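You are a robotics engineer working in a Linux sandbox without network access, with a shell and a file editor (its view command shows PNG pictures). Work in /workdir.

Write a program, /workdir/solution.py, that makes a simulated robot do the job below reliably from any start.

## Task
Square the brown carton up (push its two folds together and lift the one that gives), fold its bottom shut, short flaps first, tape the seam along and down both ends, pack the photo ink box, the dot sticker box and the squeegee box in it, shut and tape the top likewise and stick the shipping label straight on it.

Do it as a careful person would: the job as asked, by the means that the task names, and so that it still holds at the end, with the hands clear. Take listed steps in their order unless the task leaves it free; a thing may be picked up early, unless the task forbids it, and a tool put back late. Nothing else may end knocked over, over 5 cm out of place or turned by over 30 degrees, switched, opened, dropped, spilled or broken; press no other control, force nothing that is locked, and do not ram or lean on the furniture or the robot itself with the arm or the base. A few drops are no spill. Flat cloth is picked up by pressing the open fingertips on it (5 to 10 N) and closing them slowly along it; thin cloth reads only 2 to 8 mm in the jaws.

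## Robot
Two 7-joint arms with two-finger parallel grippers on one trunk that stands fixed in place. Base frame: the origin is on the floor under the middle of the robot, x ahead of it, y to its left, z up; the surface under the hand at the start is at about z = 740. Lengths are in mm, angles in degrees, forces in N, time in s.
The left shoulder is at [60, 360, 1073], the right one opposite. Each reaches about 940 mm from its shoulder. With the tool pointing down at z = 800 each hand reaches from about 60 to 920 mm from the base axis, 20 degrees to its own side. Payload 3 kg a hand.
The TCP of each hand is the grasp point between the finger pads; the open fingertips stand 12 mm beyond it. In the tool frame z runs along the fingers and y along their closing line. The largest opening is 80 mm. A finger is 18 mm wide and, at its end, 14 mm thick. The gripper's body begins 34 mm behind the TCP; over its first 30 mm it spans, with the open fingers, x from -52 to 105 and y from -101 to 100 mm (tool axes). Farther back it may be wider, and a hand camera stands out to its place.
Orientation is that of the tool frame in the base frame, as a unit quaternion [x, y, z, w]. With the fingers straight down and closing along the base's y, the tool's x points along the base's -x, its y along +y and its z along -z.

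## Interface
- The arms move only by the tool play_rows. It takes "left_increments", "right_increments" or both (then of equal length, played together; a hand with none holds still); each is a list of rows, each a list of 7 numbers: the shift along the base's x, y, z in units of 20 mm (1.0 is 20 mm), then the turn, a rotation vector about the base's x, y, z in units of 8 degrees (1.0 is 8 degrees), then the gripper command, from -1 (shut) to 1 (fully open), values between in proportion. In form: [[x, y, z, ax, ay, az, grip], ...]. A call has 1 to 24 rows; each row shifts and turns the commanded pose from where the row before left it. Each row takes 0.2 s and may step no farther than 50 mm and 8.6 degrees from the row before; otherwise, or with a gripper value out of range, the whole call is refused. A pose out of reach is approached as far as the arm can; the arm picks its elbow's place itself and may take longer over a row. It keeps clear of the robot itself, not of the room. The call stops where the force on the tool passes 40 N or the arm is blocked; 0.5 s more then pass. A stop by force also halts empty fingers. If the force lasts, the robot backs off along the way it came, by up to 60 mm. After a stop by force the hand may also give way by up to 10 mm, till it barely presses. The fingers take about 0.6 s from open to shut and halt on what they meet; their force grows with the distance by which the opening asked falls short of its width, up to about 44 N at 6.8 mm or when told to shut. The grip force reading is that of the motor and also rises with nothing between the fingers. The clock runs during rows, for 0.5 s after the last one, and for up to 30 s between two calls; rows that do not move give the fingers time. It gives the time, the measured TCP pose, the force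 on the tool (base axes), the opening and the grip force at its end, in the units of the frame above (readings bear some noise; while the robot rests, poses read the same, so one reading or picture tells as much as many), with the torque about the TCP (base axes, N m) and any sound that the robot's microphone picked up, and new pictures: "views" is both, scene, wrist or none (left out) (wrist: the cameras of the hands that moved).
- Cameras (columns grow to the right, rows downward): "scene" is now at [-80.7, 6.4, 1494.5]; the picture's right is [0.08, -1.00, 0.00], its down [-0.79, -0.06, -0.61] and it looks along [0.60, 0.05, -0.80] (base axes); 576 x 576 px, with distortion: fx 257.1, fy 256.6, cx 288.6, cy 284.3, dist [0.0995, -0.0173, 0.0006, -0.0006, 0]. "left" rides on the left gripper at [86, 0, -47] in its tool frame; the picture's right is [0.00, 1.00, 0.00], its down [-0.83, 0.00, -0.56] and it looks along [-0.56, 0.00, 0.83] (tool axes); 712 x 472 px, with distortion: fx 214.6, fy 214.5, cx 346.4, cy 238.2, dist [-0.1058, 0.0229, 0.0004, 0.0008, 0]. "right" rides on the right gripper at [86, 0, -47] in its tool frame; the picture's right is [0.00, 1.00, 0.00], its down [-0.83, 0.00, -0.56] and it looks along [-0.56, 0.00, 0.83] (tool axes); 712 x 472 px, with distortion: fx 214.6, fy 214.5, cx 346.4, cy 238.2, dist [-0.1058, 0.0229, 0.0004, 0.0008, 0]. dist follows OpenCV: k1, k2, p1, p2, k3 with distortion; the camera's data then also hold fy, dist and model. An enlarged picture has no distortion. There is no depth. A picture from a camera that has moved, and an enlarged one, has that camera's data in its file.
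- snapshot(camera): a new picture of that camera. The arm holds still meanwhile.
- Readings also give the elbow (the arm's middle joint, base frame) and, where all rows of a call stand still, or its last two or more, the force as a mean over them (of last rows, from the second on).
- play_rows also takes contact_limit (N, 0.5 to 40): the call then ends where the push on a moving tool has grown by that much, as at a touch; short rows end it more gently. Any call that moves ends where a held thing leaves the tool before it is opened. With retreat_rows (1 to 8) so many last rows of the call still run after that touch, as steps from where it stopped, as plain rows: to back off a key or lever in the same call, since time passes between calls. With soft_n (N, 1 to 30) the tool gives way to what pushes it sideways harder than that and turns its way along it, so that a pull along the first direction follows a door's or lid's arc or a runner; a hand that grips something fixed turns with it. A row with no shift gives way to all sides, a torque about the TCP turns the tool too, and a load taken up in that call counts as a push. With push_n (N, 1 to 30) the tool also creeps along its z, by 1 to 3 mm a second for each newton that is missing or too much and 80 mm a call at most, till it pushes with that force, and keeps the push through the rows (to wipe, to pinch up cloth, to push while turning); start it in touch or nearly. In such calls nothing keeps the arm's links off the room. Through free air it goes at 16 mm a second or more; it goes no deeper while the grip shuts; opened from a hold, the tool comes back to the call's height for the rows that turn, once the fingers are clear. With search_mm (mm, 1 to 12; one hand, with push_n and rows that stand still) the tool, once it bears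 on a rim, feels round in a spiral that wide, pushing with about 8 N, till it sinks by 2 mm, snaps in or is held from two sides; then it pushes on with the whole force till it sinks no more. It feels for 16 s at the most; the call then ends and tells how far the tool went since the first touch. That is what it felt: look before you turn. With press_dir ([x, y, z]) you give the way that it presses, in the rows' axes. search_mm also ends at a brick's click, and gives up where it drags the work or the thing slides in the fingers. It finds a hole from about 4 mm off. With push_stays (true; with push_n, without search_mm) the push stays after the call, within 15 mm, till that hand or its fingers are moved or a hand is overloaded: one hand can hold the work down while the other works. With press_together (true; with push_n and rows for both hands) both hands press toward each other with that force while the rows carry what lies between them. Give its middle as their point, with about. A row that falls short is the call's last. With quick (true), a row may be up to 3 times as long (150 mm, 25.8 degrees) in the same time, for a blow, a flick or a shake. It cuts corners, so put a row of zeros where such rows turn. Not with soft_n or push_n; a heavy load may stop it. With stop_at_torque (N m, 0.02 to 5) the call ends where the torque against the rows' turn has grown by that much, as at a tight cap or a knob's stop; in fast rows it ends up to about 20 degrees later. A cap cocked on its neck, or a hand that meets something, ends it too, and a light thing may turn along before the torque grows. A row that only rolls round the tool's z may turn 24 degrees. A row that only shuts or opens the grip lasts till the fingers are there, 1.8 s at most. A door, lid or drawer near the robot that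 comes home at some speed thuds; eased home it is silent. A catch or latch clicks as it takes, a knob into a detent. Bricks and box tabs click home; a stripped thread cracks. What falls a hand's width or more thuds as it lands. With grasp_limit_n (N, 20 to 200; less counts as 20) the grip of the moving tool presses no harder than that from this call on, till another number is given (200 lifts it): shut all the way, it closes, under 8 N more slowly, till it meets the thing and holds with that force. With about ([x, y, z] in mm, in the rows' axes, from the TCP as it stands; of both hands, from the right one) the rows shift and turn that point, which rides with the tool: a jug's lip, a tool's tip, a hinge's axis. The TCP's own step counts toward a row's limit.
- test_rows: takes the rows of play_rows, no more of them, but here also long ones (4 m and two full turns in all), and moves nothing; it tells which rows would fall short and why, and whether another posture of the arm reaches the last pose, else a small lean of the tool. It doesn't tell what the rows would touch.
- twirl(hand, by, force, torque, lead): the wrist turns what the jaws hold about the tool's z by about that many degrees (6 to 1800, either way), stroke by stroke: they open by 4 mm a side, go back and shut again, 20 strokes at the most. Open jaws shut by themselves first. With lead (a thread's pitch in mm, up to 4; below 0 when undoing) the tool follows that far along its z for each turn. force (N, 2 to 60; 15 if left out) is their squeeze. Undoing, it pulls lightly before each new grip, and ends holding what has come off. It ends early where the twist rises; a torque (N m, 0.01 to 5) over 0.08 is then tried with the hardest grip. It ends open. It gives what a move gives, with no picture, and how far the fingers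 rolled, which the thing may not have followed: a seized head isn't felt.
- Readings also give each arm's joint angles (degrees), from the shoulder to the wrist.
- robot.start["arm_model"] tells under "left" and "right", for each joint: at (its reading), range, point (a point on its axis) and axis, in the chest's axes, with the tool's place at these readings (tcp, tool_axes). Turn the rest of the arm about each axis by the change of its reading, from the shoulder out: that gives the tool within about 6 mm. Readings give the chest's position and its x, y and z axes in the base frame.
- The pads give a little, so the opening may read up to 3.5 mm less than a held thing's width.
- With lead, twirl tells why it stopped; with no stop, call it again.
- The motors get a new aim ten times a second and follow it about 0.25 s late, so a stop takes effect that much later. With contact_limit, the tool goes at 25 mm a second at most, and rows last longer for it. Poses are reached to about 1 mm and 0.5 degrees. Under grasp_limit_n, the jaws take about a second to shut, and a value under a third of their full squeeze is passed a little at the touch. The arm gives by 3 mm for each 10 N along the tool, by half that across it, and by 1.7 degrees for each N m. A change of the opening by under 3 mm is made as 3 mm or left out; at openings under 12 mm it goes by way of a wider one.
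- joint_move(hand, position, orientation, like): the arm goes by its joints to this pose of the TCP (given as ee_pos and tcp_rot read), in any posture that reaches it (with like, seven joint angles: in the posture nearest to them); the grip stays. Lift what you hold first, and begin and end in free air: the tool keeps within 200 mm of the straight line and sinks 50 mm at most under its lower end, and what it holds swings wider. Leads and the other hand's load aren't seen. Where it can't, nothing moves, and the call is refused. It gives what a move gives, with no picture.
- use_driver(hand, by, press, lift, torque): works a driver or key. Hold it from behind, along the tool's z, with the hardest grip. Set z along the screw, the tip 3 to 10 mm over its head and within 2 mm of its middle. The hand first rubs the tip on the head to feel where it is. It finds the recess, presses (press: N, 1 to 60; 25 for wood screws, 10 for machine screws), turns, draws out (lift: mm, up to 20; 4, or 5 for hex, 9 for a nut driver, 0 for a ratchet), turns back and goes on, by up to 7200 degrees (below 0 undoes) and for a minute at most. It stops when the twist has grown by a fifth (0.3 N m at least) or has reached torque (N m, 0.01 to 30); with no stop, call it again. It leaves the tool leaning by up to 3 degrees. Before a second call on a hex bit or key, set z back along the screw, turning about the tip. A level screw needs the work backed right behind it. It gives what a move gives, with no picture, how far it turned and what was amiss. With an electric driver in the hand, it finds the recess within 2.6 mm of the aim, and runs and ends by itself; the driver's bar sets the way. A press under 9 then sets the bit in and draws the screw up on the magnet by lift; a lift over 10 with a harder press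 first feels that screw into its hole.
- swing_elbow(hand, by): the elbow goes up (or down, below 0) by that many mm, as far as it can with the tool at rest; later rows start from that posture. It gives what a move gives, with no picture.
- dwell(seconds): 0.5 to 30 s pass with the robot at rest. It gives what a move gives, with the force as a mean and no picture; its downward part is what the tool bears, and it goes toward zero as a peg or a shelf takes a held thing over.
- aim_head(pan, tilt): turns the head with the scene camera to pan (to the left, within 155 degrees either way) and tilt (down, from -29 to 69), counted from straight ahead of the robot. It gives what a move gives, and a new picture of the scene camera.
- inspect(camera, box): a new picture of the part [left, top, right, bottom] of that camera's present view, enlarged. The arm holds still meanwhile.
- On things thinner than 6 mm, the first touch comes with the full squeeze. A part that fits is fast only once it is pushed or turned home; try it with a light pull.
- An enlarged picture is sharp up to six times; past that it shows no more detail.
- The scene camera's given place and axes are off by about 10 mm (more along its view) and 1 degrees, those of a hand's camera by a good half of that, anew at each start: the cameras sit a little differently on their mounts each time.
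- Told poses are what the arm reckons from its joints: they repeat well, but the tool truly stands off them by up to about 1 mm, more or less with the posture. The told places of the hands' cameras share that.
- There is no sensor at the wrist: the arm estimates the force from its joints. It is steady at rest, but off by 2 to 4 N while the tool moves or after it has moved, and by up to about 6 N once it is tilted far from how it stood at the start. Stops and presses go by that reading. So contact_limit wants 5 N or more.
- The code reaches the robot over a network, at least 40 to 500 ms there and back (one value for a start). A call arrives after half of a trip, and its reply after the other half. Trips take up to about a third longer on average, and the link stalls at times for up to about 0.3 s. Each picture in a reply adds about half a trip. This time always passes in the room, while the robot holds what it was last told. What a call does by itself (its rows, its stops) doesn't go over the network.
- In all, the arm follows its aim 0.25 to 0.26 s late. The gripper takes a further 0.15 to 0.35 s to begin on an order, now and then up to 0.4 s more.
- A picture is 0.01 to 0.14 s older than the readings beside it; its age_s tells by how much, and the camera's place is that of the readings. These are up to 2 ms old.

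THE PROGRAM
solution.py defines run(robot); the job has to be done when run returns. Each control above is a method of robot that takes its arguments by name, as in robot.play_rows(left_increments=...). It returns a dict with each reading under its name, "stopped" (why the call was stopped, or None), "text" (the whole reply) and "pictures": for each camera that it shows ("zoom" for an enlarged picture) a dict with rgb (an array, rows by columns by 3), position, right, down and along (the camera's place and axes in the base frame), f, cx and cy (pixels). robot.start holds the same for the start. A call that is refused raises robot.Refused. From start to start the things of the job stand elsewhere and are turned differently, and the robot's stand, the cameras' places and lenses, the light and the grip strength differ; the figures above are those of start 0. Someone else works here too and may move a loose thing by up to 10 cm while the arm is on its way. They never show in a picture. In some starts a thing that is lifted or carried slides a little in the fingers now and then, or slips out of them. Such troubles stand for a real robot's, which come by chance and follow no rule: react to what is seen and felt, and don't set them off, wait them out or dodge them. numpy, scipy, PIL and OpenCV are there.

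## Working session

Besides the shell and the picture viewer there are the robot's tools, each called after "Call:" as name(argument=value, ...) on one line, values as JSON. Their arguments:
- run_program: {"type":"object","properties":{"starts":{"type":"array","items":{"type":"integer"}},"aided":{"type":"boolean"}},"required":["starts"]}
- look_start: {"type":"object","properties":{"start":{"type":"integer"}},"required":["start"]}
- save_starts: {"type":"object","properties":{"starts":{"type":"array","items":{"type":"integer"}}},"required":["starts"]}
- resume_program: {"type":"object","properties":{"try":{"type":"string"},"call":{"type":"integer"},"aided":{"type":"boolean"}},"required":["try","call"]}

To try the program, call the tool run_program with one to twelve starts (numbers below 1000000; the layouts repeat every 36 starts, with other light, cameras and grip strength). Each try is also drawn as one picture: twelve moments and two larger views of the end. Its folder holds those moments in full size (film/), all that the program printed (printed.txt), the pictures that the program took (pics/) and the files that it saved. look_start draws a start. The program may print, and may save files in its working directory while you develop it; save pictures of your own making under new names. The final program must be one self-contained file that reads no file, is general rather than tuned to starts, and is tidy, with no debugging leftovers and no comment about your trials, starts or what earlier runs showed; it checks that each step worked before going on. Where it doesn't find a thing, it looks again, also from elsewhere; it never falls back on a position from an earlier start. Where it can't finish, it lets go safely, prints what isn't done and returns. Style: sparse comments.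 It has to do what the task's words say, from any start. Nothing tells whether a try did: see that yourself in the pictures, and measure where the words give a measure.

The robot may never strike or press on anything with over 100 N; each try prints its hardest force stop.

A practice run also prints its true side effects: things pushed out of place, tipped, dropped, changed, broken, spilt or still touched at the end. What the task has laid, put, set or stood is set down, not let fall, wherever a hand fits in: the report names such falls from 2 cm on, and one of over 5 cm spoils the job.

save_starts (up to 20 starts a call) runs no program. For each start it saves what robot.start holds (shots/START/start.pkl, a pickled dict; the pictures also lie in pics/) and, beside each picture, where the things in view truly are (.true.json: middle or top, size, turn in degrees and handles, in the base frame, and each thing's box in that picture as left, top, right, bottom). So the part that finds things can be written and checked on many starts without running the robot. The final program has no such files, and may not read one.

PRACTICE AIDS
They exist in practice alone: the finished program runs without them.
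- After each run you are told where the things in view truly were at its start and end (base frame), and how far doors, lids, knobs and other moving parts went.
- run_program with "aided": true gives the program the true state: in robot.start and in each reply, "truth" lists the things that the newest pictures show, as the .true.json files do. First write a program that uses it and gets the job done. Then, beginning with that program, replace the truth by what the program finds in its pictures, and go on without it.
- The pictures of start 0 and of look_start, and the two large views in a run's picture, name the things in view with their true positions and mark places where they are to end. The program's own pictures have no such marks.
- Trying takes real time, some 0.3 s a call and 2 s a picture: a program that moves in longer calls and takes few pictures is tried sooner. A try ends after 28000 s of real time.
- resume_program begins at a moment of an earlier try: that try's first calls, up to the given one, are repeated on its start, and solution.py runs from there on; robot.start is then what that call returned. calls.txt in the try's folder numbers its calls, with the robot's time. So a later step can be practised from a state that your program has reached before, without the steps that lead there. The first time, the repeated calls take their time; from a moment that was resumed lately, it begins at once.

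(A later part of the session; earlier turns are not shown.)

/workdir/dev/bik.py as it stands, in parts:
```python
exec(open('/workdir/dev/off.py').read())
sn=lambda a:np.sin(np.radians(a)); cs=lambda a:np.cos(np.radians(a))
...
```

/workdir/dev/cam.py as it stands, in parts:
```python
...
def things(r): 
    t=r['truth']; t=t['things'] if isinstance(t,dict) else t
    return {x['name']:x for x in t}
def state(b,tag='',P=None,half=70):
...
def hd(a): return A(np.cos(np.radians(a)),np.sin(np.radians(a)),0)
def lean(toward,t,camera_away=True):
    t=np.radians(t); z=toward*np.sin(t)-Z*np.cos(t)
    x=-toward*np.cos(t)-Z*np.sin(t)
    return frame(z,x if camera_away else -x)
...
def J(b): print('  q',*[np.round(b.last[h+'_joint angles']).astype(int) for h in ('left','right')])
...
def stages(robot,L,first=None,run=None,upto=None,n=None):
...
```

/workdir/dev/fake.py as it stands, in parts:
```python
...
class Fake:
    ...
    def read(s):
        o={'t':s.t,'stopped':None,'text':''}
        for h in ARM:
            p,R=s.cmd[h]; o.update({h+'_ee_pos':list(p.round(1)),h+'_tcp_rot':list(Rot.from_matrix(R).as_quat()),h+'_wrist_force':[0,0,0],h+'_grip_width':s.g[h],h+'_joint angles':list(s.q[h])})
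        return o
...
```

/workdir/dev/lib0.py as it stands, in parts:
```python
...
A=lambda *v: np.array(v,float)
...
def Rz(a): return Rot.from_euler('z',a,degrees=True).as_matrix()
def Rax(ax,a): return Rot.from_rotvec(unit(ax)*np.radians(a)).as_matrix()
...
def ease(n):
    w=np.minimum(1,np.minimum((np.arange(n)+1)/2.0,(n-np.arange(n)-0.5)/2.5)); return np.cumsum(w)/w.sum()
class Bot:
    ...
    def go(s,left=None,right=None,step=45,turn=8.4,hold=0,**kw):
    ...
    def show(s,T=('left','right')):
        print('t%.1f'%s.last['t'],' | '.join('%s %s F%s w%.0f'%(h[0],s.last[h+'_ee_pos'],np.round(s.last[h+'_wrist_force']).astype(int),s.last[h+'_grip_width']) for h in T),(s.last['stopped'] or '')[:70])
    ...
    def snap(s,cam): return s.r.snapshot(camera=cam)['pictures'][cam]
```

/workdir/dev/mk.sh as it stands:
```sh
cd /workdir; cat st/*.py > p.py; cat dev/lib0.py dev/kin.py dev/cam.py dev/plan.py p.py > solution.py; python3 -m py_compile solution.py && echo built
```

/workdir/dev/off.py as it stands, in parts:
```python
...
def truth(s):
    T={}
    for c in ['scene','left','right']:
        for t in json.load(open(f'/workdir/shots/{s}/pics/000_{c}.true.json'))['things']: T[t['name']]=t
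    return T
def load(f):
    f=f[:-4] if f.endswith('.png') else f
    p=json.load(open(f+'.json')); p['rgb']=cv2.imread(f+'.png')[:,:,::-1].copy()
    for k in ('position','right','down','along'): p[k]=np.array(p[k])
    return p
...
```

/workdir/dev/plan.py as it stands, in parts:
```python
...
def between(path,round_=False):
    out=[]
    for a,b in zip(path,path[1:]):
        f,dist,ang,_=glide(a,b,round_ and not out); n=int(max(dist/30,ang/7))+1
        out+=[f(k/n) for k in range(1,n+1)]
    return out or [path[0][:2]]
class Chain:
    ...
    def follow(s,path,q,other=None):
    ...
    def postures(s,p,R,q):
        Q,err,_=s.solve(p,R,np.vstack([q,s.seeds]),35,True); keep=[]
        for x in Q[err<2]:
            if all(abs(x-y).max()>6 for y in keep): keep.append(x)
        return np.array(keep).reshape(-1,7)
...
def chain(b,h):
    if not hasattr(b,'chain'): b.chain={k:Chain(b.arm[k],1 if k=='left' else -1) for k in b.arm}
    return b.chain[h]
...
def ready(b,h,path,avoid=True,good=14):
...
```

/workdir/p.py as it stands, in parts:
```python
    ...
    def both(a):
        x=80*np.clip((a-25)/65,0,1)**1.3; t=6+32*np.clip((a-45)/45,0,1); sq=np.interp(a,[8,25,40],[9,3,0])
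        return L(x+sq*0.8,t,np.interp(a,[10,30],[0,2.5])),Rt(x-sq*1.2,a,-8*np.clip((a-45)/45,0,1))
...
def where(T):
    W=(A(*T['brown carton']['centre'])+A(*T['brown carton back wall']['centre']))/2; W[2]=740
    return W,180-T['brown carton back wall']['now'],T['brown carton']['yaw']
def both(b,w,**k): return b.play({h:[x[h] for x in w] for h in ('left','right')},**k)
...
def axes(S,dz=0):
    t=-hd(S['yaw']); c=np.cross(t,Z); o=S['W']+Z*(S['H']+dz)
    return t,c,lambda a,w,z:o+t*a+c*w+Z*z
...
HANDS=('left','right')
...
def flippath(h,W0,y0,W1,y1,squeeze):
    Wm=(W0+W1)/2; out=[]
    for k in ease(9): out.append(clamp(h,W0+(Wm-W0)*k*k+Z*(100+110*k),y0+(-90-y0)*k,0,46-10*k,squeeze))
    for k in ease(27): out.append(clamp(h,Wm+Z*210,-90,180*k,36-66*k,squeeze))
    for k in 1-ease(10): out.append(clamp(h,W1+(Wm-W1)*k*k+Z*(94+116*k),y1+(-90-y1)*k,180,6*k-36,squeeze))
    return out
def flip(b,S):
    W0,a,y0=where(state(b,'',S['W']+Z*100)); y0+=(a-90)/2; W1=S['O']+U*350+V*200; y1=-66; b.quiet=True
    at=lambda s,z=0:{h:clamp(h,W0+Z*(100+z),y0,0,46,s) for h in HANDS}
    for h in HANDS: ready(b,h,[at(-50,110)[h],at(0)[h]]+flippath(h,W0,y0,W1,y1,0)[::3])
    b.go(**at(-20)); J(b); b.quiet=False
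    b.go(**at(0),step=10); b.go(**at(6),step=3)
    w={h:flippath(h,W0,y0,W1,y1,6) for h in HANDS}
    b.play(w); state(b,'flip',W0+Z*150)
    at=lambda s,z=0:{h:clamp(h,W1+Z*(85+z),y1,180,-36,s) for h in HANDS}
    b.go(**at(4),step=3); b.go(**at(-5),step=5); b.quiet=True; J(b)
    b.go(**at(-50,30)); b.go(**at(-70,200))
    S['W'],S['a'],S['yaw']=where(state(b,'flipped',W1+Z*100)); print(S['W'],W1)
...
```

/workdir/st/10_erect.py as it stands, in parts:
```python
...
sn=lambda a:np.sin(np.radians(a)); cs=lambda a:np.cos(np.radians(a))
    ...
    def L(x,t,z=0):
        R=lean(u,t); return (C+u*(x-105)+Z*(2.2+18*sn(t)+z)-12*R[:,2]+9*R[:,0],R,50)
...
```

Call:
resume_program(try="039_start1", call=98, aided=true)

```text
start 1: the program ran to its end; ended at 242 s after 26 calls; force stops 0; side effects: order refill was dropped, not set down; photo ink box was let fall 17 cm into its place; picture: runs/043_start1/film.png
truly, at the start (base frame, mm): brown carton middle [562.0, -244.0, 742.0], turned -45.0 degrees; photo ink box middle [346.0, -192.0, 761.0], turned -134.0 degrees; brown carton inside top [531.0, -275.0, 818.0], turned -45.0 degrees; dot sticker box middle [436.0, -50.0, 759.0], turned -100.0 degrees; squeegee box middle [716.0, -85.0, 752.0], turned 94.0 degrees; shipping label middle [548.0, 11.0, 815.0], turned -45.0 degrees; label feeder middle [566.0, 29.0, 777.0], turned -45.0 degrees; brown carton back bottom flap middle [605.0, -413.0, 751.0], turned to 0.0 degrees (shut 90.0, open 0.0); brown carton front bottom flap middle [499.0, -307.0, 742.0], turned to 0.0 degrees (shut 90.0, open 0.0); brown carton left bottom flap middle [481.0, -283.0, 748.0], turned to 0.0 degrees (shut 90.0, open 0.0); brown carton left top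 flap middle [601.0, -163.0, 748.0], turned to 0.0 degrees (shut 90.0, open 0.0); brown carton back wall middle [668.0, -350.0, 751.0], turned to 178.0 degrees (shut 90.0, open 0.0); brown carton front top flap middle [625.0, -181.0, 742.0], turned to 0.0 degrees (shut 90.0, open 0.0); light switch rocker middle [872.0, 165.0, 1193.0], turned to 7.0 degrees (shut -7.0, open 7.0); brown carton left wall middle [541.0, -223.0, 748.0], turned to 2.0 degrees (shut 90.0, open 0.0); carton leaflet middle [915.0, -40.0, 873.0], turned -45.0 degrees
truly, at the end (base frame, mm): brown carton middle [663.0, -242.0, 792.0], turned -69.0 degrees; photo ink box middle [593.0, -272.0, 765.0], turned -159.0 degrees; brown carton inside top [592.0, -270.0, 748.0], turned -69.0 degrees; dot sticker box middle [436.0, -50.0, 759.0], turned -100.0 degrees; squeegee box middle [716.0, -85.0, 752.0], turned 94.0 degrees; shipping label middle [548.0, 11.0, 815.0], turned -45.0 degrees; brown carton back top flap middle [522.0, -303.0, 881.0], turned to 1.0 degrees (shut 90.0, open 0.0); brown carton front top flap middle [663.0, -242.0, 881.0], turned to 0.1 degrees (shut 90.0, open 0.0); brown carton right top flap middle [632.0, -372.0, 877.0], turned to -0.0 degrees (shut 90.0, open 0.0); brown carton left top flap middle [553.0, -173.0, 877.0], turned to -0.9 degrees (shut 90.0, open 0.0); brown carton back wall middle [522.0, -303.0, 792.0], turned to 91.9 degrees (shut 90.0, open 0.0); brown carton right wall middle [632.0, -372.0, 792.0], turned to 88.1 degrees (shut 90.0, open 0.0); brown carton left wall middle [553.0, -173.0, 792.0], turned to 88.1 degrees (shut 90.0, open 0.0); brown carton front bottom flap middle [628.0, -256.0, 742.0], turned to 90.2 degrees (shut 90.0,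 open 0.0); brown carton back bottom flap middle [557.0, -289.0, 742.0], turned to 90.0 degrees (shut 90.0, open 0.0); brown carton right bottom flap middle [617.0, -337.0, 746.0], turned to 89.9 degrees (shut 90.0, open 0.0)
truly, parts that move: brown carton back bottom flap turns from 90 (shut) to 0 (open) degrees: 0 at the start, 0 to 90.2 on the way, 90 at the end; brown carton front bottom flap turns from 90 (shut) to 0 (open) degrees: 0 at the start, 0 to 90.2 on the way, 90.2 at the end; brown carton left bottom flap turns from 90 (shut) to 0 (open) degrees: 0 at the start, 0 to 89.9 on the way, 89.9 at the end; brown carton left top flap turns from 90 (shut) to 0 (open) degrees: 0 at the start, -0.9 to 0 on the way, -0.9 at the end; brown carton back wall turns from 90 (shut) to 0 (open) degrees: 178 at the start, 91.9 to 178 on the way, 91.9 at the end; brown carton front top flap turns from 90 (shut) to 0 (open) degrees: 0 at the start, -0.1 to 0.1 on the way, 0.1 at the end; light switch rocker turns from -7 (shut) to 7 (open) degrees: 7 at the start, 7 to 7 on the way, 7 at the end; brown carton left wall turns from 90 (shut) to 0 (open) degrees: 2 at the start, 2 to 88.2 on the way, 88.1 at the end
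 [491.0, -319.0, 866.0] -54.0 90 kbf90 ktf1 kw92 fbf90 lbf90 ltf-1 lw88 rbf90
  ready left direct -10 False
   jm 29 of 30 [  57.   20.    2.  114.  120.   -4. -117.]
t194.3 l [454.5, -134.2, 958.5] F[-2  3 -1] w0 
  q [  60.   20.   -1.  115.  119.   -3. -115.]
  ready right direct 18 False
  q [  72   37  -17  105  137    7 -128] [ -66   81   75   91  -38   88 -109]
t202.4 l [483.0, -173.8, 848.7] F[-3  2 -1] w80 | r [626.3, -379.7, 849.1] F[-1  1  0] w80 
t203.8 l [484.5, -176.1, 848.3] F[-9 10  0] w80 | r [624.7, -378.6, 849.7] F[ 5 -6  0] w80 
t214.8 l [545.8, -158.7, 840.3] F[-3  8  0] w80 | r [644.7, -384.6, 842.1] F[ 2 -5  0] w80 
flip [665.0, -242.0, 800.0] -68.0 86 kbf90 ktf1 kw92 fbf90 ftf0 lbf90 ltf-1 lw88 rbf90 rtf-0 rw88
t217.0 l [545.5, -158.6, 833.5] F[-3  6  1] w80 | r [644.6, -384.6, 833.5] F[ 1 -2  0] w80 
t218.4 l [542.2, -151.9, 832.8] F[-3  1  0] w80 | r [647.2, -390.6, 833.1] F[0 3 0] w80 
  q [ 42  40   5 101 133  19  31] [-51  59  46  90   4  77  54]
flipped [663.0, -242.0, 792.0] -69.0 90 ktf1 kw92 ftf0 lbf90 ltf-1 lw88 rbf90 rtf-0 rw88
[ 592.5 -272.5  740. ] [ 593.90872965 -270.06601718  740.        ]
== flip call 113 real 55
None
  ready right direct -50 False
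   jm 13 of 13 [-76.  81. 122. 152. -57.  96.  34.]
t228.5 r [345.6, -192.5, 1045.2] F[ 0 -1 -1] w80 
  q [-78.  79. 123. 152. -56.  94.  34.]
t234.7 l [465.8, 109.0, 1132.8] F[-2  2 -1] w80 | r [346.3, -192.0, 764.8] F[1 0 1] w42 
  SOUND thud
 [663.0, -242.0, 792.0] -69.0 90 kbf90 ktf1 kw92 fbf90 ftf0 ltf-1 lw88 rbf90 rtf-0 rw88
== drop call 124 real 85
```

```bash
cd /workdir
cat > dev/col.py <<'E'
def boxpts(lo,hi,d=6):
    g=[np.linspace(a,b,max(2,int((b-a)/d)+1)) for a,b in zip(lo,hi)]
    P=np.stack(np.meshgrid(*g),-1).reshape(-1,3)
    return P[((abs(P-lo)<1e-6)|(abs(P-hi)<1e-6)).any(1)]
def handpts(g):
    F=boxpts((-9,0,-37),(9,1,12),3); F[:,1]=g/2+F[:,1]*np.interp(F[:,2],[-37,12],[25,14])
    cyl=np.array([[44*np.cos(a),44*np.sin(a),z] for a in np.linspace(0,6.28,40) for z in range(-220,-109,6)])
    return dict(finger=np.vstack([F,F*[1,-1,1]]),body=np.vstack([boxpts((-21,-101,-100),(21,100,-35)),boxpts((-31,-45,-110),(31,45,-70))]),block=boxpts((-52,-15,-85),(-30,15,-48),4),
                cam=np.vstack([boxpts((75,-14,-85),(105,14,-50),4),boxpts((21,-6,-80),(75,6,-62),4)]),link7=cyl)
def plates(W,yaw,S=(0,0),L=(0,0),H=101.5):
    # S: left,right short flaps; L: far,near long flaps; angle <0 is outward
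    t=-hd(yaw); c=np.cross(t,Z); out={}
    for n,d,e,half,wid,h,a,ln in (('L',t,c,106.75,72,H,S[0],77),('R',-t,c,106.75,72,H,S[1],77),('far',c,t,76.75,105,H+3.5,L[0],76),('near',-c,t,76.75,105,H+3.5,L[1],76)):
        out[n+'wall']=(W+d*half+Z*(h+3.5)/2,np.column_stack([d,e,Z]),A(1.75,wid+3,(h-3.5)/2))
        u=Z*cs(a)-d*sn(a); out[n+'flap']=(W+d*half+Z*h+u*ln/2,np.column_stack([np.cross(e,u),e,u]),A(1.75,wid,ln/2))
    out['floor']=(W+Z*3.5,np.column_stack([t,c,Z]),A(105,75,3.5))
    return out
def sdf(P,b):
    q=abs((P-b[0])@b[1])-b[2]; return np.linalg.norm(np.maximum(q,0),axis=1)+np.minimum(q.max(1),0)
_H={}
def clear(pose,boxes,n=3,skip=(),extra=None):
    g=round(pose[2]); H=dict(_H.setdefault(g,None) or _H.__setitem__(g,handpts(g)) or _H[g]); r=[]
    if extra is not None: H['item']=extra
    for k,P in H.items():
        P=pose[0]+P@pose[1].T
        r+=[(int(round(sdf(P,b).min())),k,m) for m,b in boxes.items() if (k,m) not in skip]
    return sorted(r)[:n]
E
cat > /tmp/a.py <<'E'
exec(open('/workdir/dev/off.py').read()); exec(open('/workdir/st/10_erect.py').read()); exec(open('/workdir/dev/col.py').read())
W=A(0,0,0); yaw=-90; t=-hd(yaw); c=np.cross(t,Z)
def put(size,g,lam,th,s,cc,base,off=0,extra=0):
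    # item level in the lean direction, rolled by th toward +t; lowest edge at base
    l,w,h=size; Q=Rax(c,th); R=Q@lean(c,lam,False)
    mid=W+t*s+c*cc+Z*(base+w/2*abs(sn(th))+h/2*cs(th))
    tipc=mid+Q@(Z*(h/2-g)+c*off)
    I=boxpts((-l/2,-w/2,-h/2),(l/2,w/2,h/2))@np.column_stack([c,t,Z]).T@Q.T+mid
    p=tipc-12*R[:,2]
    return (p,R,w+extra),(I-p)@R
print(put((105,42,42),14,22,22,50,0,15)[0][1][:,2])
for Sf,Lf in ((-32,-45),(-32,-35),(-45,-55)):
  B=plates(W,yaw,(Sf,Sf),(Lf,Lf)); print('flare',Sf,Lf)
  for name,size,g,ths,ss,base,obst in (('sq',(90,54,24),13,[0],[0],15,{}),('ink',(105,42,42),15,[18,22,26,30],[50,55,60],13,{'sq':(W+Z*19,np.eye(3),A(45,27,12))}),('dot',(58,56,38),18,[0],[0],35,{})):
    r=[]
    for lam in (10,15,20,25,30):
      for off in (0,5,10,15,20,25):
        for th in ths:
          for s in ss:
            pose,I=put(size,g,lam,th,s,0,base,off,10)
            k=clear(pose,dict(B,**obst),4,skip=[('item','floor')],extra=I); r.append((sum(min(x[0],14)*w for x,w in zip(k,(1,.5,.25,.12))),lam,off,th,s,k))
    for x in sorted(r)[::-1][:2]: print('  ',name,x[1:])
E
time python3 /tmp/a.py
```

```text
[ 0.4  0.3 -0.9]
flare -32 -45
   sq (25, 20, 0, 0, [(4, 'body', 'Lflap'), (4, 'body', 'Lwall'), (5, 'body', 'Rflap'), (5, 'body', 'Rwall')])
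   sq (30, 25, 0, 0, [(4, 'body', 'Lflap'), (4, 'body', 'Lwall'), (4, 'link7', 'nearflap'), (5, 'body', 'Rflap')])
   ink (20, 15, 18, 50, [(-1, 'body', 'Lflap'), (-1, 'finger', 'sq'), (1, 'body', 'Lwall'), (4, 'item', 'sq')])
   ink (20, 10, 18, 50, [(-1, 'body', 'Lflap'), (-1, 'finger', 'sq'), (1, 'body', 'Lwall'), (4, 'item', 'sq')])
   dot (30, 25, 0, 0, [(4, 'body', 'Lflap'), (4, 'body', 'Lwall'), (5, 'body', 'Rflap'), (5, 'body', 'Rwall')])
   dot (30, 20, 0, 0, [(4, 'body', 'Lflap'), (4, 'body', 'Lwall'), (5, 'block', 'nearflap'), (5, 'body', 'Rflap')])
flare -32 -35
   sq (30, 25, 0, 0, [(3, 'link7', 'nearflap'), (4, 'body', 'Lflap'), (4, 'body', 'Lwall'), (5, 'body', 'Rflap')])
   sq (25, 15, 0, 0, [(2, 'block', 'nearwall'), (4, 'body', 'Lflap'), (4, 'body', 'Lwall'), (5, 'body', 'Rflap')])
   ink (20, 10, 18, 50, [(-1, 'body', 'Lflap'), (-1, 'finger', 'sq'), (1, 'body', 'Lwall'), (4, 'cam', 'farflap')])
   ink (15, 0, 18, 55, [(-2, 'body', 'Lflap'), (0, 'finger', 'sq'), (2, 'cam', 'farflap'), (3, 'block', 'nearflap')])
   dot (30, 25, 0, 0, [(4, 'body', 'Lflap'), (4, 'body', 'Lwall'), (5, 'body', 'Rflap'), (5, 'body', 'Rwall')])
   dot (30, 20, 0, 0, [(4, 'body', 'Lflap'), (4, 'body', 'Lwall'), (5, 'block', 'nearflap'), (5, 'body', 'Rflap')])
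flare -45 -55
   sq (25, 25, 0, 0, [(4, 'body', 'Lwall'), (5, 'body', 'Lflap'), (5, 'body', 'Rwall'), (6, 'body', 'Rflap')])
   sq (25, 20, 0, 0, [(4, 'body', 'Lwall'), (5, 'body', 'Lflap'), (5, 'body', 'Rwall'), (6, 'body', 'Rflap')])
   ink (15, 5, 18, 50, [(-1, 'body', 'Lflap'), (0, 'finger', 'sq'), (4, 'body', 'Lwall'), (4, 'item', 'sq')])
   ink (15, 5, 18, 55, [(-1, 'body', 'Lflap'), (0, 'finger', 'sq'), (3, 'body', 'Lwall'), (6, 'cam', 'farflap')])
   dot (30, 25, 0, 0, [(4, 'body', 'Lwall'), (5, 'body', 'Lflap'), (5, 'body', 'Rwall'), (6, 'body', 'Rflap')])
   dot (25, 25, 0, 0, [(4, 'body', 'Lwall'), (5, 'body', 'Lflap'), (5, 'body', 'Rwall'), (6, 'body', 'Rflap')])
real	0m9.609s
user	0m9.347s
sys	0m0.119s
```

```bash
cd /workdir; cat > /tmp/b.py <<'E'
exec(open('/workdir/dev/off.py').read())
tc=json.load(open('/workdir/dev/tc.json'))
G=[A(205+35.36*i,-23.3+35.36*j,0) for i in range(0,3) for j in range(-4,4) if (i+j)%2==0]
OO={}
for s in range(36):
    T=truth(s); O=A(*tc[str(s)][:2],0); O1=min(G,key=lambda g:np.linalg.norm(g-O)); e=np.linalg.norm(O1-O); O=O1; OO[s]=list(O[:2])
    o='%2d %3d %4d e%2d'%(s,*O[:2],e)
    for n in ('brown carton','photo ink box','dot sticker box','squeegee box','shipping label','carton leaflet'):
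        t=T.get(n)
        if not t: o+=' | '+'-'*12; continue
        p=A(*t['centre'][:2],0)
        o+=' | %3d %3d %4d'%((p-O)@U,(p-O)@V,(t['yaw']+45+90)%180-90)
    print(o)
json.dump(OO,open('/workdir/dev/corners.json','w'))
E
python3 /tmp/b.py
```

```text
 0 205  -23 e11 | 308 196    0 | 101  83  -15 | 161 236   17 | 242 379   -8 | 118 366    0 | 413 590    0
 1 205 -164 e13 | 308 196    0 | 118  80  -89 |  82 244  -55 | 304 417  -41 | 118 366    0 | 413 590    0
 2 205 -164 e11 | 301 163    8 |  95 106  -33 | 104 209  -69 | 301 402  -27 | 138 355   19 | 392 601   -1
 3 240   82 e 9 | 337 196  -23 | 150 228   59 |  46 284   78 | 464 398   52 | 107 388   15 | ------------
 4 275  -23 e29 | 296 143   -9 |  74  48    7 | 103 221   70 | 317 373   -9 | 118 316    0 | 413 539    0
 5 205  -94 e28 | 250 255    3 |  74 138  -80 |  70 289   25 | 328 432   -2 | 108 403    9 | 406 587    4
 6 240  -58 e14 | 282 231    1 |  82 188  -42 |  91 349   37 | 388 496  -60 | 103 474  -15 | ------------
 7 205  -23 e12 | 255 138    5 | 101 124   81 |  86 236  -66 | 373 411  -49 | 124 353    2 | 356 594   -1
 8 275  -94 e27 | 299 130    3 |  82  36   53 |  27 147   66 | 273 334   31 |  73 292    7 | ------------
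 9 275   47 e107 | 402 137   -3 | 216  99  -30 | 236 210  -42 | 333 381  -85 | 212 311    4 | ------------
10 240   12 e31 | 315 177   11 | 113 106   42 | 120 233   77 | 262 382   81 | 122 421    6 | 413 590    0
11 240 -129 e17 | 316 129   10 | 126  65  -34 | 123 183  -49 | 466 371  -22 | 114 316   -9 | 357 589    3
12 275  -94 e27 | 336 181  -16 | 140 109  -67 |  99 227  -24 | 301 407    2 | 128 344   -8 | 386 588   -2
13 240  -58 e22 | 333 138   13 |  89  70   20 | 113 222  -50 | 266 345  -87 | 115 330   13 | ------------
14 275  -23 e22 | 319 206  -18 | 115 147  -45 | 144 276  -14 | 426 428  -16 |  88 397   -5 | ------------
15 205  -23 e13 | 303 182    6 | 112 113   13 |  91 238  -54 | 386 411   49 | 118 418    0 | ------------
16 205  -23 e19 | 322 164   13 |  37 117  -82 | 124 174  -29 | 373 386   67 | 105 314  -20 | 362 560    2
17 205  -23 e19 | 321 187  -21 | 111 120  -41 | 153 259   -4 | 409 381   45 | 125 353    0 | 367 592    0
18 275   47 e24 | 316 149  -17 | 108  60  -13 | 106 178  -79 | 420 329  -70 | 113 359    5 | ------------
19 240   12 e21 | 343 159   10 | 122 207   78 |  76  88  -25 | 330 391  -12 | 126 315   -1 | 348 574   -1
20 275  -94 e33 | 352 137    2 | 158  83   -4 | 174 241    5 | 372 403   59 | 145 341    6 | ------------
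21 275  -94 e25 | 312 162   26 |  88  95    9 |  81 194  -48 | 266 420    8 | 102 309   -8 | ------------
22 205  -94 e15 | 333 193   32 | 133 129    1 | 125 214  -10 | 260 398   14 | 113 324   -4 | 432 584    4
23 275  -94 e16 | 337 200   -3 | 106 115  -19 | 162 223  -37 | 401 411  -44 | 142 365  -33 | 401 597    0
24 275  -23 e53 | 364 131   24 | 112 108   76 | 176 237  -66 | 383 368  -23 | 229 392    2 | ------------
25 275  -94 e39 | 301 158   24 | 108 116   50 |  94 218   84 | 324 392  -13 |  91 374  -12 | ------------
26 275  -94 e19 | 313 109    6 | 121  39   -8 |  88 164  -67 | 303 333  -57 | 152 324   30 | ------------
27 240  -58 e17 | 316 196   -3 | 113 161  -17 | 113 269  -26 | 301 410  -51 | 108 399   -4 | ------------
28 275  -94 e 8 | 326 203   11 | 106  90   -8 | 116 256   73 | 287 408   72 | 140 365   17 | ------------
29 240  -58 e21 | 327 240   -6 | 129 117  -48 | 162 224  -84 | 243 424  -51 | 103 325    2 | ------------
30 240 -129 e17 | 309 196    0 | 144 129   -4 |  45 284  -75 | 342 408  -12 | 118 366    0 | 413 590    0
31 275  -94 e 5 | 328 184   -8 |  93  97  -71 | 140 273   48 | 413 413   64 | 110 377   -7 | ------------
32 240 -129 e16 | 355 193  -18 | 111 161  -12 | 155 272  -23 | 386 420   80 | 162 384    7 | 376 597    2
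33 240 -129 e 8 | ------------ |  59 113  -87 | 160 200   -5 | 392 395    5 | 118 366    0 | ------------
34 275  -94 e11 | 292 189  -20 |  79 140   77 | 115 258   -8 | 377 386  -51 | 169 372    3 | ------------
35 205   47 e17 | 341 184   23 |  92  85  -45 | 116 266  -50 | 259 381   -9 |  84 396    0 | ------------
```

```bash
cd /workdir; sed -i 's#dev/plan.py p.py#dev/plan.py dev/col.py p.py#' dev/mk.sh; sed -i "s/W1=S\['O'\]+U\*350+V\*200/W1=S['O']+U*410+V*150/" st/50_flip.py
cat > st/60_pack.py <<'E'
def flarepose(h,S,longs,phi,up=0):
    t,c,P=axes(S); k=1 if h=='left' else -1; r=54
    d=-k*c if longs else k*t
    R=lean(c,0) if not longs else lean(-t,35,False) if h=='left' else Rax(t,-10)@lean(t,0,False)
    p=P(15*longs,0,3.5*longs)+d*((76.75 if longs else 106.75)+r*sn(phi)-2*cs(phi))+Z*(r*cs(phi)+2*sn(phi)+9*abs(R[2,0])+up)
    return p+40*R[:,1]*np.sign(R[:,1]@d)-12*R[:,2],R,80
def flare(b,S):
    S['H']=101.5; b.quiet=True
    for longs,far in ((0,98),(1,110)):
        at=lambda phi,up=0:{h:flarepose(h,S,longs,phi,up) for h in HANDS}
        for h in HANDS: ready(b,h,[at(-12,90)[h],at(0)[h],at(far)[h]])
        b.go(**at(-12),step=25); J(b); b.quiet=False
        both(b,[at(x) for x in -12+(far+12)*ease(14)]); state(b,'out',S['W']+Z*100)
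        both(b,[at(x) for x in far-75*ease(7)]); b.quiet=True
        b.go(**at(far-75,100))
        S['W'],S['a'],S['yaw']=where(state(b,'flared',S['W']+Z*100))
ITEMS={'photo ink box':(105,42,42),'dot sticker box':(58,56,38),'squeegee box':(90,54,24)}
def putpose(S,size,depth,roll,a,base,off,lam=20):
    t,c,P=axes(S); l,w,h=size; Q=Rax(c,roll); R=Q@lean(c,lam,False)
    tip_=S['W']+t*a+Z*(base+w/2*abs(sn(roll))+h/2*cs(roll))+Q@(Z*(h/2-depth)+c*off)
    return tip_-12*R[:,2],R
E
cat > /tmp/a.py <<'E'
exec(open('/workdir/dev/fake.py').read()); exec(open('/workdir/dev/col.py').read()); exec(open('/workdir/p.py').read())
CH={h:Chain(ARM[h],1 if h=='left' else -1) for h in ARM}
q0={'left':A(11.9, 10.3, 7.0, 108.4, -1.4, 61.3, 19.5),'right':A(4.5, 0.9, 3.7, 131.7, -0.1, 47.4, 8.4)}
CO=[A(205,-23,740),A(205,-164,740),A(276,-94,740),A(276,48,740),A(240,83,740),A(240,-129,740)]
def feas(h,f):
    r=[]
    for O in CO:
        path=[p[:2] for p in f(O)]; Q=CH[h].postures(*path[0],q0[h]); r.append(int(CH[h].follow(between(path),Q)[1].max()) if len(Q) else -99)
    return r
mk=lambda O:dict(W=O+U*410+V*150,yaw=-66,H=101.5)
for h in HANDS: print('flip',feas(h,lambda O:flippath(h,O+U*340+V*165,-58,O+U*410+V*150,-66,0)))
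for longs in (0,1):
    for h in HANDS:
        print(longs,h,feas(h,lambda O:[flarepose(h,mk(O),longs,-12,90)]+[flarepose(h,mk(O),longs,x) for x in (-12,30,70,110)]))
        S=mk(CO[0])
        for x in (-12,0,30,60,100): print('    ',x,clear(flarepose(h,S,longs,x),plates(S['W'],-66,(-35,-35) if longs else (-max(x,0),)*2,(-max(x,0),)*2 if longs else (0,0))))
S=dict(W=A(0,0,0),yaw=-90,H=101.5); B=plates(S['W'],-90,(-35,-35),(-47,-47)); t,c,P=axes(S)
for name,depth,ths,ss,base,obst in (('photo ink box',15,[18,22,26],[28,33,38],15,{}),('dot sticker box',15,[-18,-22,-26],[-28,-33,-38],15,{'ink':(t*43+Z*28,np.eye(3),A(52,21,21))}),('squeegee box',13,[0],[0],57,{})):
    r=[]; size=ITEMS[name]
    for lam in (10,15,20):
      for off in (0,5,10,15):
        for th in ths:
          for s in ss:
            pose=putpose(S,size,depth,th,s,base,off,lam)+(size[1]+10,)
            k=clear(pose,dict(B,**obst),4); r.append((sum(min(x[0],14)*w for x,w in zip(k,(1,.5,.25,.12))),lam,off,th,s,k))
    for x in sorted(r)[::-1][:4]: print('  ',name,x[1:])
E
sh dev/mk.sh; time python3 /tmp/a.py
```

```text
built
flip [30, 30, 30, 30, 30, 30]
flip [30, 30, 30, 30, 30, 30]
0 left [30, 30, 30, 30, 30, 30]
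     -12 [(11, 'finger', 'Lflap'), (22, 'body', 'Lflap'), (37, 'block', 'Lflap')]
     0 [(0, 'finger', 'Lflap'), (24, 'body', 'Lflap'), (43, 'block', 'Lflap')]
     30 [(0, 'finger', 'Lflap'), (27, 'body', 'Lflap'), (42, 'block', 'Lflap')]
     60 [(0, 'finger', 'Lflap'), (36, 'body', 'Lflap'), (42, 'finger', 'Lwall')]
     100 [(-1, 'finger', 'Lflap'), (35, 'finger', 'Lwall'), (38, 'body', 'Lflap')]
0 right [30, 30, 30, 30, 30, 30]
     -12 [(11, 'finger', 'Rflap'), (22, 'body', 'Rflap'), (37, 'block', 'Rflap')]
     0 [(0, 'finger', 'Rflap'), (24, 'body', 'Rflap'), (43, 'block', 'Rflap')]
     30 [(0, 'finger', 'Rflap'), (27, 'body', 'Rflap'), (42, 'block', 'Rflap')]
     60 [(0, 'finger', 'Rflap'), (36, 'body', 'Rflap'), (42, 'finger', 'Rwall')]
     100 [(-1, 'finger', 'Rflap'), (35, 'finger', 'Rwall'), (38, 'body', 'Rflap')]
1 left [30, 30, 30, 30, 30, 30]
     -12 [(8, 'body', 'nearflap'), (10, 'block', 'nearflap'), (11, 'finger', 'nearflap')]
     0 [(0, 'finger', 'nearflap'), (10, 'body', 'nearflap'), (21, 'block', 'nearflap')]
     30 [(0, 'finger', 'nearflap'), (13, 'block', 'nearflap'), (13, 'body', 'nearflap')]
     60 [(0, 'finger', 'nearflap'), (15, 'block', 'nearflap'), (21, 'body', 'nearflap')]
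     100 [(-1, 'finger', 'nearflap'), (23, 'body', 'nearflap'), (24, 'body', 'nearwall')]
1 right [30, 30, 30, 30, 30, 30]
     -12 [(11, 'finger', 'farflap'), (26, 'body', 'farflap'), (40, 'block', 'farflap')]
     0 [(0, 'finger', 'farflap'), (25, 'body', 'farflap'), (43, 'block', 'farflap')]
     30 [(0, 'finger', 'farflap'), (30, 'body', 'farflap'), (45, 'block', 'farflap')]
     60 [(0, 'finger', 'farflap'), (40, 'body', 'farflap'), (40, 'finger', 'farwall')]
     100 [(-2, 'finger', 'farflap'), (29, 'body', 'farflap'), (30, 'body', 'farwall')]
   photo ink box (20, 15, 22, 33, [(6, 'body', 'Lflap'), (6, 'body', 'Rflap'), (6, 'body', 'Rwall'), (6, 'cam', 'farflap')])
   photo ink box (20, 10, 22, 33, [(5, 'block', 'nearflap'), (5, 'block', 'nearwall'), (6, 'body', 'Lflap'), (6, 'body', 'Rflap')])
   photo ink box (20, 15, 18, 28, [(2, 'body', 'Lflap'), (8, 'body', 'Rflap'), (8, 'body', 'Rwall'), (8, 'cam', 'farflap')])
   photo ink box (15, 5, 18, 28, [(4, 'body', 'Lflap'), (4, 'cam', 'farflap'), (8, 'block', 'nearwall'), (8, 'body', 'Rflap')])
   dot sticker box (15, 0, -22, -38, [(0, 'finger', 'ink'), (2, 'body', 'ink'), (3, 'block', 'nearflap'), (3, 'block', 'nearwall')])
   dot sticker box (15, 5, -22, -38, [(0, 'finger', 'ink'), (2, 'body', 'ink'), (2, 'cam', 'farflap'), (3, 'body', 'Rflap')])
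   dot sticker box (15, 5, -18, -38, [(-1, 'body', 'Rflap'), (2, 'finger', 'ink'), (3, 'cam', 'farflap'), (6, 'body', 'ink')])
   dot sticker box (15, 0, -18, -38, [(-1, 'body', 'Rflap'), (2, 'finger', 'ink'), (3, 'block', 'nearflap'), (3, 'block', 'nearwall')])
   squeegee box (10, 10, 0, 0, [(8, 'body', 'Lflap'), (9, 'body', 'Rflap'), (10, 'body', 'Lwall'), (10, 'body', 'Rwall')])
   squeegee box (10, 5, 0, 0, [(8, 'body', 'Lflap'), (9, 'body', 'Rflap'), (10, 'body', 'Lwall'), (10, 'body', 'Rwall')])
   squeegee box (10, 0, 0, 0, [(8, 'body', 'Lflap'), (9, 'body', 'Rflap'), (10, 'body', 'Lwall'), (10, 'body', 'Rwall')])
   squeegee box (10, 15, 0, 0, [(8, 'body', 'Lflap'), (8, 'cam', 'farflap'), (9, 'body', 'Rflap'), (10, 'body', 'Lwall')])
real	0m6.950s
user	0m6.814s
sys	0m0.097s
```

```bash
cd /workdir; cat > /tmp/a.py <<'E'
exec(open('/workdir/dev/fake.py').read()); exec(open('/workdir/dev/col.py').read()); exec(open('/workdir/p.py').read())
S=dict(W=A(0,0,0),yaw=-90,H=101.5); B=plates(S['W'],-90,(-47,-47),(-55,-55)); t,c,P=axes(S)
for name,depth,ths,ss,base,obst in (('dot sticker box',14,[-14,-16,-18,-20],[-28,-31,-34,-37],15,{}),('photo ink box',14,[14,16,18,20],[28,31,34,37],15,{'dot':(t*-41+Z*26,np.eye(3),A(29,28,19))}),('squeegee box',13,[0],[0,4],57,{})):
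    r=[]; size=ITEMS[name]
    for lam in (10,14,18):
      for off in (0,4,8,12):
        for th in ths:
          for s in ss:
            pose=putpose(S,size,depth,th,s,base,off,lam)+(size[1]+10,)
            k=clear(pose,dict(B,**obst),4); r.append((sum(min(x[0],14)*w for x,w in zip(k,(1,.5,.25,.12))),lam,off,th,s,k))
    for x in sorted(r)[::-1][:5]: print('  ',name[:4],x[1:])
E
time python3 /tmp/a.py
```

```text
   dot  (18, 12, -20, -31, [(7, 'body', 'Lflap'), (7, 'body', 'Lwall'), (7, 'body', 'Rflap'), (8, 'cam', 'farflap')])
   dot  (18, 12, -20, -34, [(5, 'body', 'Rflap'), (8, 'cam', 'farflap'), (9, 'body', 'Lflap'), (9, 'body', 'Lwall')])
   dot  (18, 8, -20, -31, [(6, 'block', 'nearwall'), (7, 'block', 'nearflap'), (7, 'body', 'Lflap'), (7, 'body', 'Lwall')])
   dot  (14, 4, -20, -34, [(5, 'cam', 'farflap'), (7, 'body', 'Rflap'), (8, 'block', 'nearwall'), (9, 'block', 'nearflap')])
   dot  (18, 12, -18, -28, [(5, 'body', 'Rflap'), (7, 'body', 'Lflap'), (7, 'body', 'Lwall'), (9, 'cam', 'farflap')])
   phot (14, 4, 20, 37, [(3, 'finger', 'dot'), (6, 'cam', 'farflap'), (7, 'body', 'Lflap'), (8, 'body', 'dot')])
   phot (14, 8, 20, 37, [(3, 'finger', 'dot'), (4, 'cam', 'farflap'), (7, 'body', 'Lflap'), (8, 'body', 'dot')])
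   phot (14, 0, 20, 37, [(3, 'finger', 'dot'), (5, 'block', 'nearflap'), (5, 'block', 'nearwall'), (7, 'body', 'Lflap')])
   phot (18, 12, 20, 37, [(2, 'finger', 'dot'), (4, 'body', 'Lflap'), (6, 'body', 'dot'), (9, 'cam', 'farflap')])
   phot (18, 8, 20, 37, [(2, 'finger', 'dot'), (4, 'body', 'Lflap'), (6, 'body', 'dot'), (7, 'block', 'nearflap')])
   sque (10, 12, 0, 0, [(9, 'body', 'Lflap'), (10, 'body', 'Lwall'), (10, 'body', 'Rflap'), (10, 'body', 'Rwall')])
   sque (10, 8, 0, 0, [(9, 'body', 'Lflap'), (10, 'body', 'Lwall'), (10, 'body', 'Rflap'), (10, 'body', 'Rwall')])
   sque (10, 4, 0, 0, [(9, 'body', 'Lflap'), (10, 'body', 'Lwall'), (10, 'body', 'Rflap'), (10, 'body', 'Rwall')])
   sque (10, 0, 0, 0, [(9, 'body', 'Lflap'), (10, 'body', 'Lwall'), (10, 'body', 'Rflap'), (10, 'body', 'Rwall')])
   sque (10, 12, 0, 4, [(6, 'body', 'Lflap'), (9, 'body', 'Lwall'), (12, 'body', 'Rflap'), (13, 'body', 'Rwall')])
real	0m3.159s
user	0m3.097s
sys	0m0.100s
```

```bash
cd /workdir; python3 - <<'E'
s=open('st/60_pack.py').read()
s=s.replace("((0,98),(1,110))","((0,118),(1,118))")
s+='''def block(p,yaw,size): return A(p[0],p[1],740+size[2]/2),Rz(yaw),A(*size)/2
def pack(b,S):
    b.quiet=True; T=things(b.r.start); lam=14
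    b.go(left=(A(400,200,1150),))
    for name,depth,roll,a,base,off in (('squeegee box',13,0,0,13,5),('photo ink box',14,24,57,14,5),('dot sticker box',15,0,0,37,5)):
        size=ITEMS[name]; it=T[name]; B=plates(S['W'],S['yaw'],(-55,-55),(-55,-55))
        B['feeder']=block(T['label feeder']['centre'],T['label feeder']['yaw'],(120,118,75))
        put=putpose(S,size,depth,roll,a,base,off,lam); over=(put[0]+Z*170,put[1]); C=[]
        print(name,clear(put+(size[1]+10,),B))
        for k in (0,180):
            d=hd(it['yaw']+k); R=lean(d,lam,False); p=A(*it['centre'][:2],740+size[2]-depth)+d*off-12*R[:,2]
            path=[(p+Z*200,R,80),(p,R),(p+Z*200,R),over,put]; ch=chain(b,'right')
            sc=ch.follow(between(path),ch.postures(*path[0][:2],b.q('right')))[1].max(); gap=clear((p,R,80),B)[0]
            C.append((min(sc,25)+min(gap[0],20)*2,k,sc,gap,path))
        _,k,sc,gap,path=max(C,key=lambda c:c[0]); print([c[1:4] for c in C]); p,R=path[1]
        ready(b,'right',path); b.go(right=(p+Z*30,R,80)); b.go(right=(p,R,80),step=15); b.go(right=(p,R,0),hold=2); b.show(['right'])
        b.go(right=path[2]); b.go(right=over); b.snap('right'); b.go(right=(put[0]+Z*70,)); b.quiet=False
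        b.go(right=put,step=10,contact_limit=8); b.go(right=(None,None,size[1]+10),hold=2); b.quiet=True; b.snap('right')
        b.go(right=(put[0]+Z*60,),step=20); b.go(right=over)
        print(things(b.r.snapshot(camera='right')).get(name)); state(b,'packed',S['W']+Z*100)
'''
open('st/60_pack.py','w').write(s)
E
cat > st/99_run.py <<'E'
def run(robot):
    stages(robot,[park,flip,flare,pack],first='park',run='039_start1')
E
sh dev/mk.sh
```

```text
built
```

Call:
resume_program(try="039_start1", call=98, aided=true)

```text
start 1: the program ran to its end; ended at 359 s after 84 calls; force stops 0; side effects: none; picture: runs/044_start1/film.png
truly, at the start (base frame, mm): brown carton middle [562.0, -244.0, 742.0], turned -45.0 degrees; photo ink box middle [346.0, -192.0, 761.0], turned -134.0 degrees; brown carton inside top [531.0, -275.0, 818.0], turned -45.0 degrees; dot sticker box middle [436.0, -50.0, 759.0], turned -100.0 degrees; squeegee box middle [716.0, -85.0, 752.0], turned 94.0 degrees; shipping label middle [548.0, 11.0, 815.0], turned -45.0 degrees; label feeder middle [566.0, 29.0, 777.0], turned -45.0 degrees; brown carton back bottom flap middle [605.0, -413.0, 751.0], turned to 0.0 degrees (shut 90.0, open 0.0); brown carton front bottom flap middle [499.0, -307.0, 742.0], turned to 0.0 degrees (shut 90.0, open 0.0); brown carton left bottom flap middle [481.0, -283.0, 748.0], turned to 0.0 degrees (shut 90.0, open 0.0); brown carton left top flap middle [601.0, -163.0, 748.0], turned to 0.0 degrees (shut 90.0, open 0.0); brown carton back wall middle [668.0, -350.0, 751.0], turned to 178.0 degrees (shut 90.0, open 0.0); brown carton front top flap middle [625.0, -181.0, 742.0], turned to 0.0 degrees (shut 90.0, open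 0.0); light switch rocker middle [872.0, 165.0, 1193.0], turned to 7.0 degrees (shut -7.0, open 7.0); brown carton left wall middle [541.0, -223.0, 748.0], turned to 2.0 degrees (shut 90.0, open 0.0); carton leaflet middle [915.0, -40.0, 873.0], turned -45.0 degrees
truly, at the end (base frame, mm): brown carton middle [670.0, -322.0, 792.0], turned -69.0 degrees; photo ink box middle [573.0, -290.0, 768.0], turned 21.0 degrees; brown carton inside top [599.0, -349.0, 748.0], turned -69.0 degrees; dot sticker box middle [600.0, -352.0, 787.0], turned -159.0 degrees; squeegee box middle [599.0, -353.0, 756.0], turned -159.0 degrees; shipping label middle [548.0, 11.0, 815.0], turned -45.0 degrees; brown carton front top flap middle [702.0, -309.0, 860.0], turned to -63.0 degrees (shut 90.0, open 0.0); brown carton back top flap middle [498.0, -394.0, 861.0], turned to -61.7 degrees (shut 90.0, open 0.0); brown carton right top flap middle [652.0, -482.0, 858.0], turned to -61.3 degrees (shut 90.0, open 0.0); brown carton left top flap middle [548.0, -221.0, 857.0], turned to -62.7 degrees (shut 90.0, open 0.0); brown carton back wall middle [529.0, -381.0, 792.0], turned to 91.9 degrees (shut 90.0, open 0.0); brown carton right wall middle [638.0, -451.0, 792.0], turned to 88.1 degrees (shut 90.0, open 0.0); brown carton left wall middle [561.0, -252.0, 792.0], turned to 88.1 degrees (shut 90.0, open 0.0); brown carton front bottom flap middle [635.0, -335.0, 742.0], turned to 90.1 degrees (shut 90.0, open 0.0); brown carton back bottom flap middle [565.0, -368.0, 742.0], turned to 90.0 degrees (shut 90.0, open 0.0); brown carton right bottom flap middle [624.0, -416.0, 746.0], turned to 89.8 degrees (shut 90.0, open 0.0)
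truly, parts that move: brown carton back bottom flap turns from 90 (shut) to 0 (open) degrees: 0 at the start, 0 to 90.2 on the way, 90 at the end; brown carton front bottom flap turns from 90 (shut) to 0 (open) degrees: 0 at the start, 0 to 90.2 on the way, 90.1 at the end; brown carton left bottom flap turns from 90 (shut) to 0 (open) degrees: 0 at the start, 0 to 89.9 on the way, 89.8 at the end; brown carton left top flap turns from 90 (shut) to 0 (open) degrees: 0 at the start, -119 to 0 on the way, -62.7 at the end; brown carton back wall turns from 90 (shut) to 0 (open) degrees: 178 at the start, 91.9 to 178 on the way, 91.9 at the end; brown carton front top flap turns from 90 (shut) to 0 (open) degrees: 0 at the start, -120 to 0.1 on the way, -63 at the end; light switch rocker turns from -7 (shut) to 7 (open) degrees: 7 at the start, 7 to 7 on the way, 7 at the end; brown carton left wall turns from 90 (shut) to 0 (open) degrees: 2 at the start, 2 to 88.1 on the way, 88.1 at the end
0.4, 844.0] F[5 1 3] w79 
out [671.0, -321.0, 792.0] -69.0 90 kbf90 ktf-117 kw92 fbf90 ftf-120 lbf90 ltf-63 lw88 rbf90 rw88
t264.0 l [450.5, -385.3, 899.7] F[ 0  1 -2] w80 | r [735.2, -286.1, 905.3] F[ 0 -1 -1] w80 
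flared [670.0, -322.0, 792.0] -69.0 90 kbf90 ktf-62 kw92 fbf90 ftf-63 lbf90 ltf-63 lw88 rtf-61 rw88
== flare call 131 real 121
squeegee box [(-1, 'cam', 'farflap'), (0, 'cam', 'farwall'), (4, 'body', 'Lwall')]
[(0, np.float64(9.905291974247476), (46, 'body', 'Lflap')), (180, np.float64(30.0), (36, 'body', 'feeder'))]
  ready right direct -10 False
   jm 30 of 30 [ -1.  45.  38.  76. -40.  77. -51.]
t274.8 r [715.8, -87.3, 962.3] F[ 0 -1  1] w80 
  q [  0.  44.  36.  77. -38.  76. -51.]
t281.5 r [716.7, -87.1, 763.4] F[0 0 0] w52 
t293.3 r [601.7, -351.5, 776.2] F[0 0 1] w52 
t295.1 r [601.6, -351.6, 775.7] F[0 0 2] w65 
{'name': 'squeegee box', 'centre': [599.0, -353.0, 756.0], 'size': [90.0, 54.0, 24.0], 'yaw': -159.0, 'tilt': 0, 'foot_top_z': [744.0, 768.0]}
packed [670.0, -322.0, 792.0] -69.0 90 kbf90 ktf-62 kw92 fbf90 ftf-63 ltf-63 lw88 rbf90 rtf-61 rw88
photo ink box [(2, 'cam', 'farflap'), (5, 'body', 'Lflap'), (9, 'block', 'nearflap')]
[(0, np.float64(14.274219181226982), (27, 'body', 'Lflap')), (180, np.float64(5.5511318117032715), (40, 'body', 'nearflap'))]
  ready right direct 6 False
   jm 14 of 14 [-116.   27.  148.  154.  -18.   64.    0.]
t305.9 r [344.7, -193.7, 979.5] F[-1  0  0] w65 
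  q [-112.   28.  144.  154.  -20.   65.    2.]
t312.8 r [344.6, -193.7, 780.4] F[ 1  0 -1] w42 
t326.1 r [583.5, -304.8, 798.5] F[1 1 0] w42 
t327.7 r [583.5, -304.9, 798.5] F[1 1 1] w52 
{'name': 'photo ink box', 'centre': [573.0, -290.0, 768.0], 'size': [105.0, 42.0, 42.0], 'yaw': 21.0, 'tilt': 0, 'foot_top_z': [747.0, 789.0]}
packed [670.0, -322.0, 792.0] -69.0 90 kbf90 ktf-62 kw92 fbf90 ftf-63 lbf90 ltf-63 lw88 rtf-61 rw88
dot sticker box [(4, 'body', 'Lwall'), (5, 'body', 'Lflap'), (5, 'body', 'Rwall')]
[(0, np.float64(30.0), (6, 'body', 'feeder')), (180, np.float64(28.934497368721225), (20, 'body', 'feeder'))]
  ready right direct 29 False
t341.3 r [435.8, -48.2, 774.5] F[1 1 0] w56 
t352.0 r [601.1, -350.9, 810.6] F[0 0 0] w56 
t353.8 r [601.1, -351.0, 810.6] F[0 0 1] w66 
{'name': 'dot sticker box', 'centre': [600.0, -352.0, 787.0], 'size': [58.0, 56.0, 38.0], 'yaw': -159.0, 'tilt': 0, 'foot_top_z': [768.0, 806.0]}
packed [670.0, -322.0, 792.0] -69.0 90 kbf90 ktf-62 kw92 fbf90 ftf-63 ltf-63 lw88 rbf90 rtf-61 rw88
== pack call 179 real 260
```

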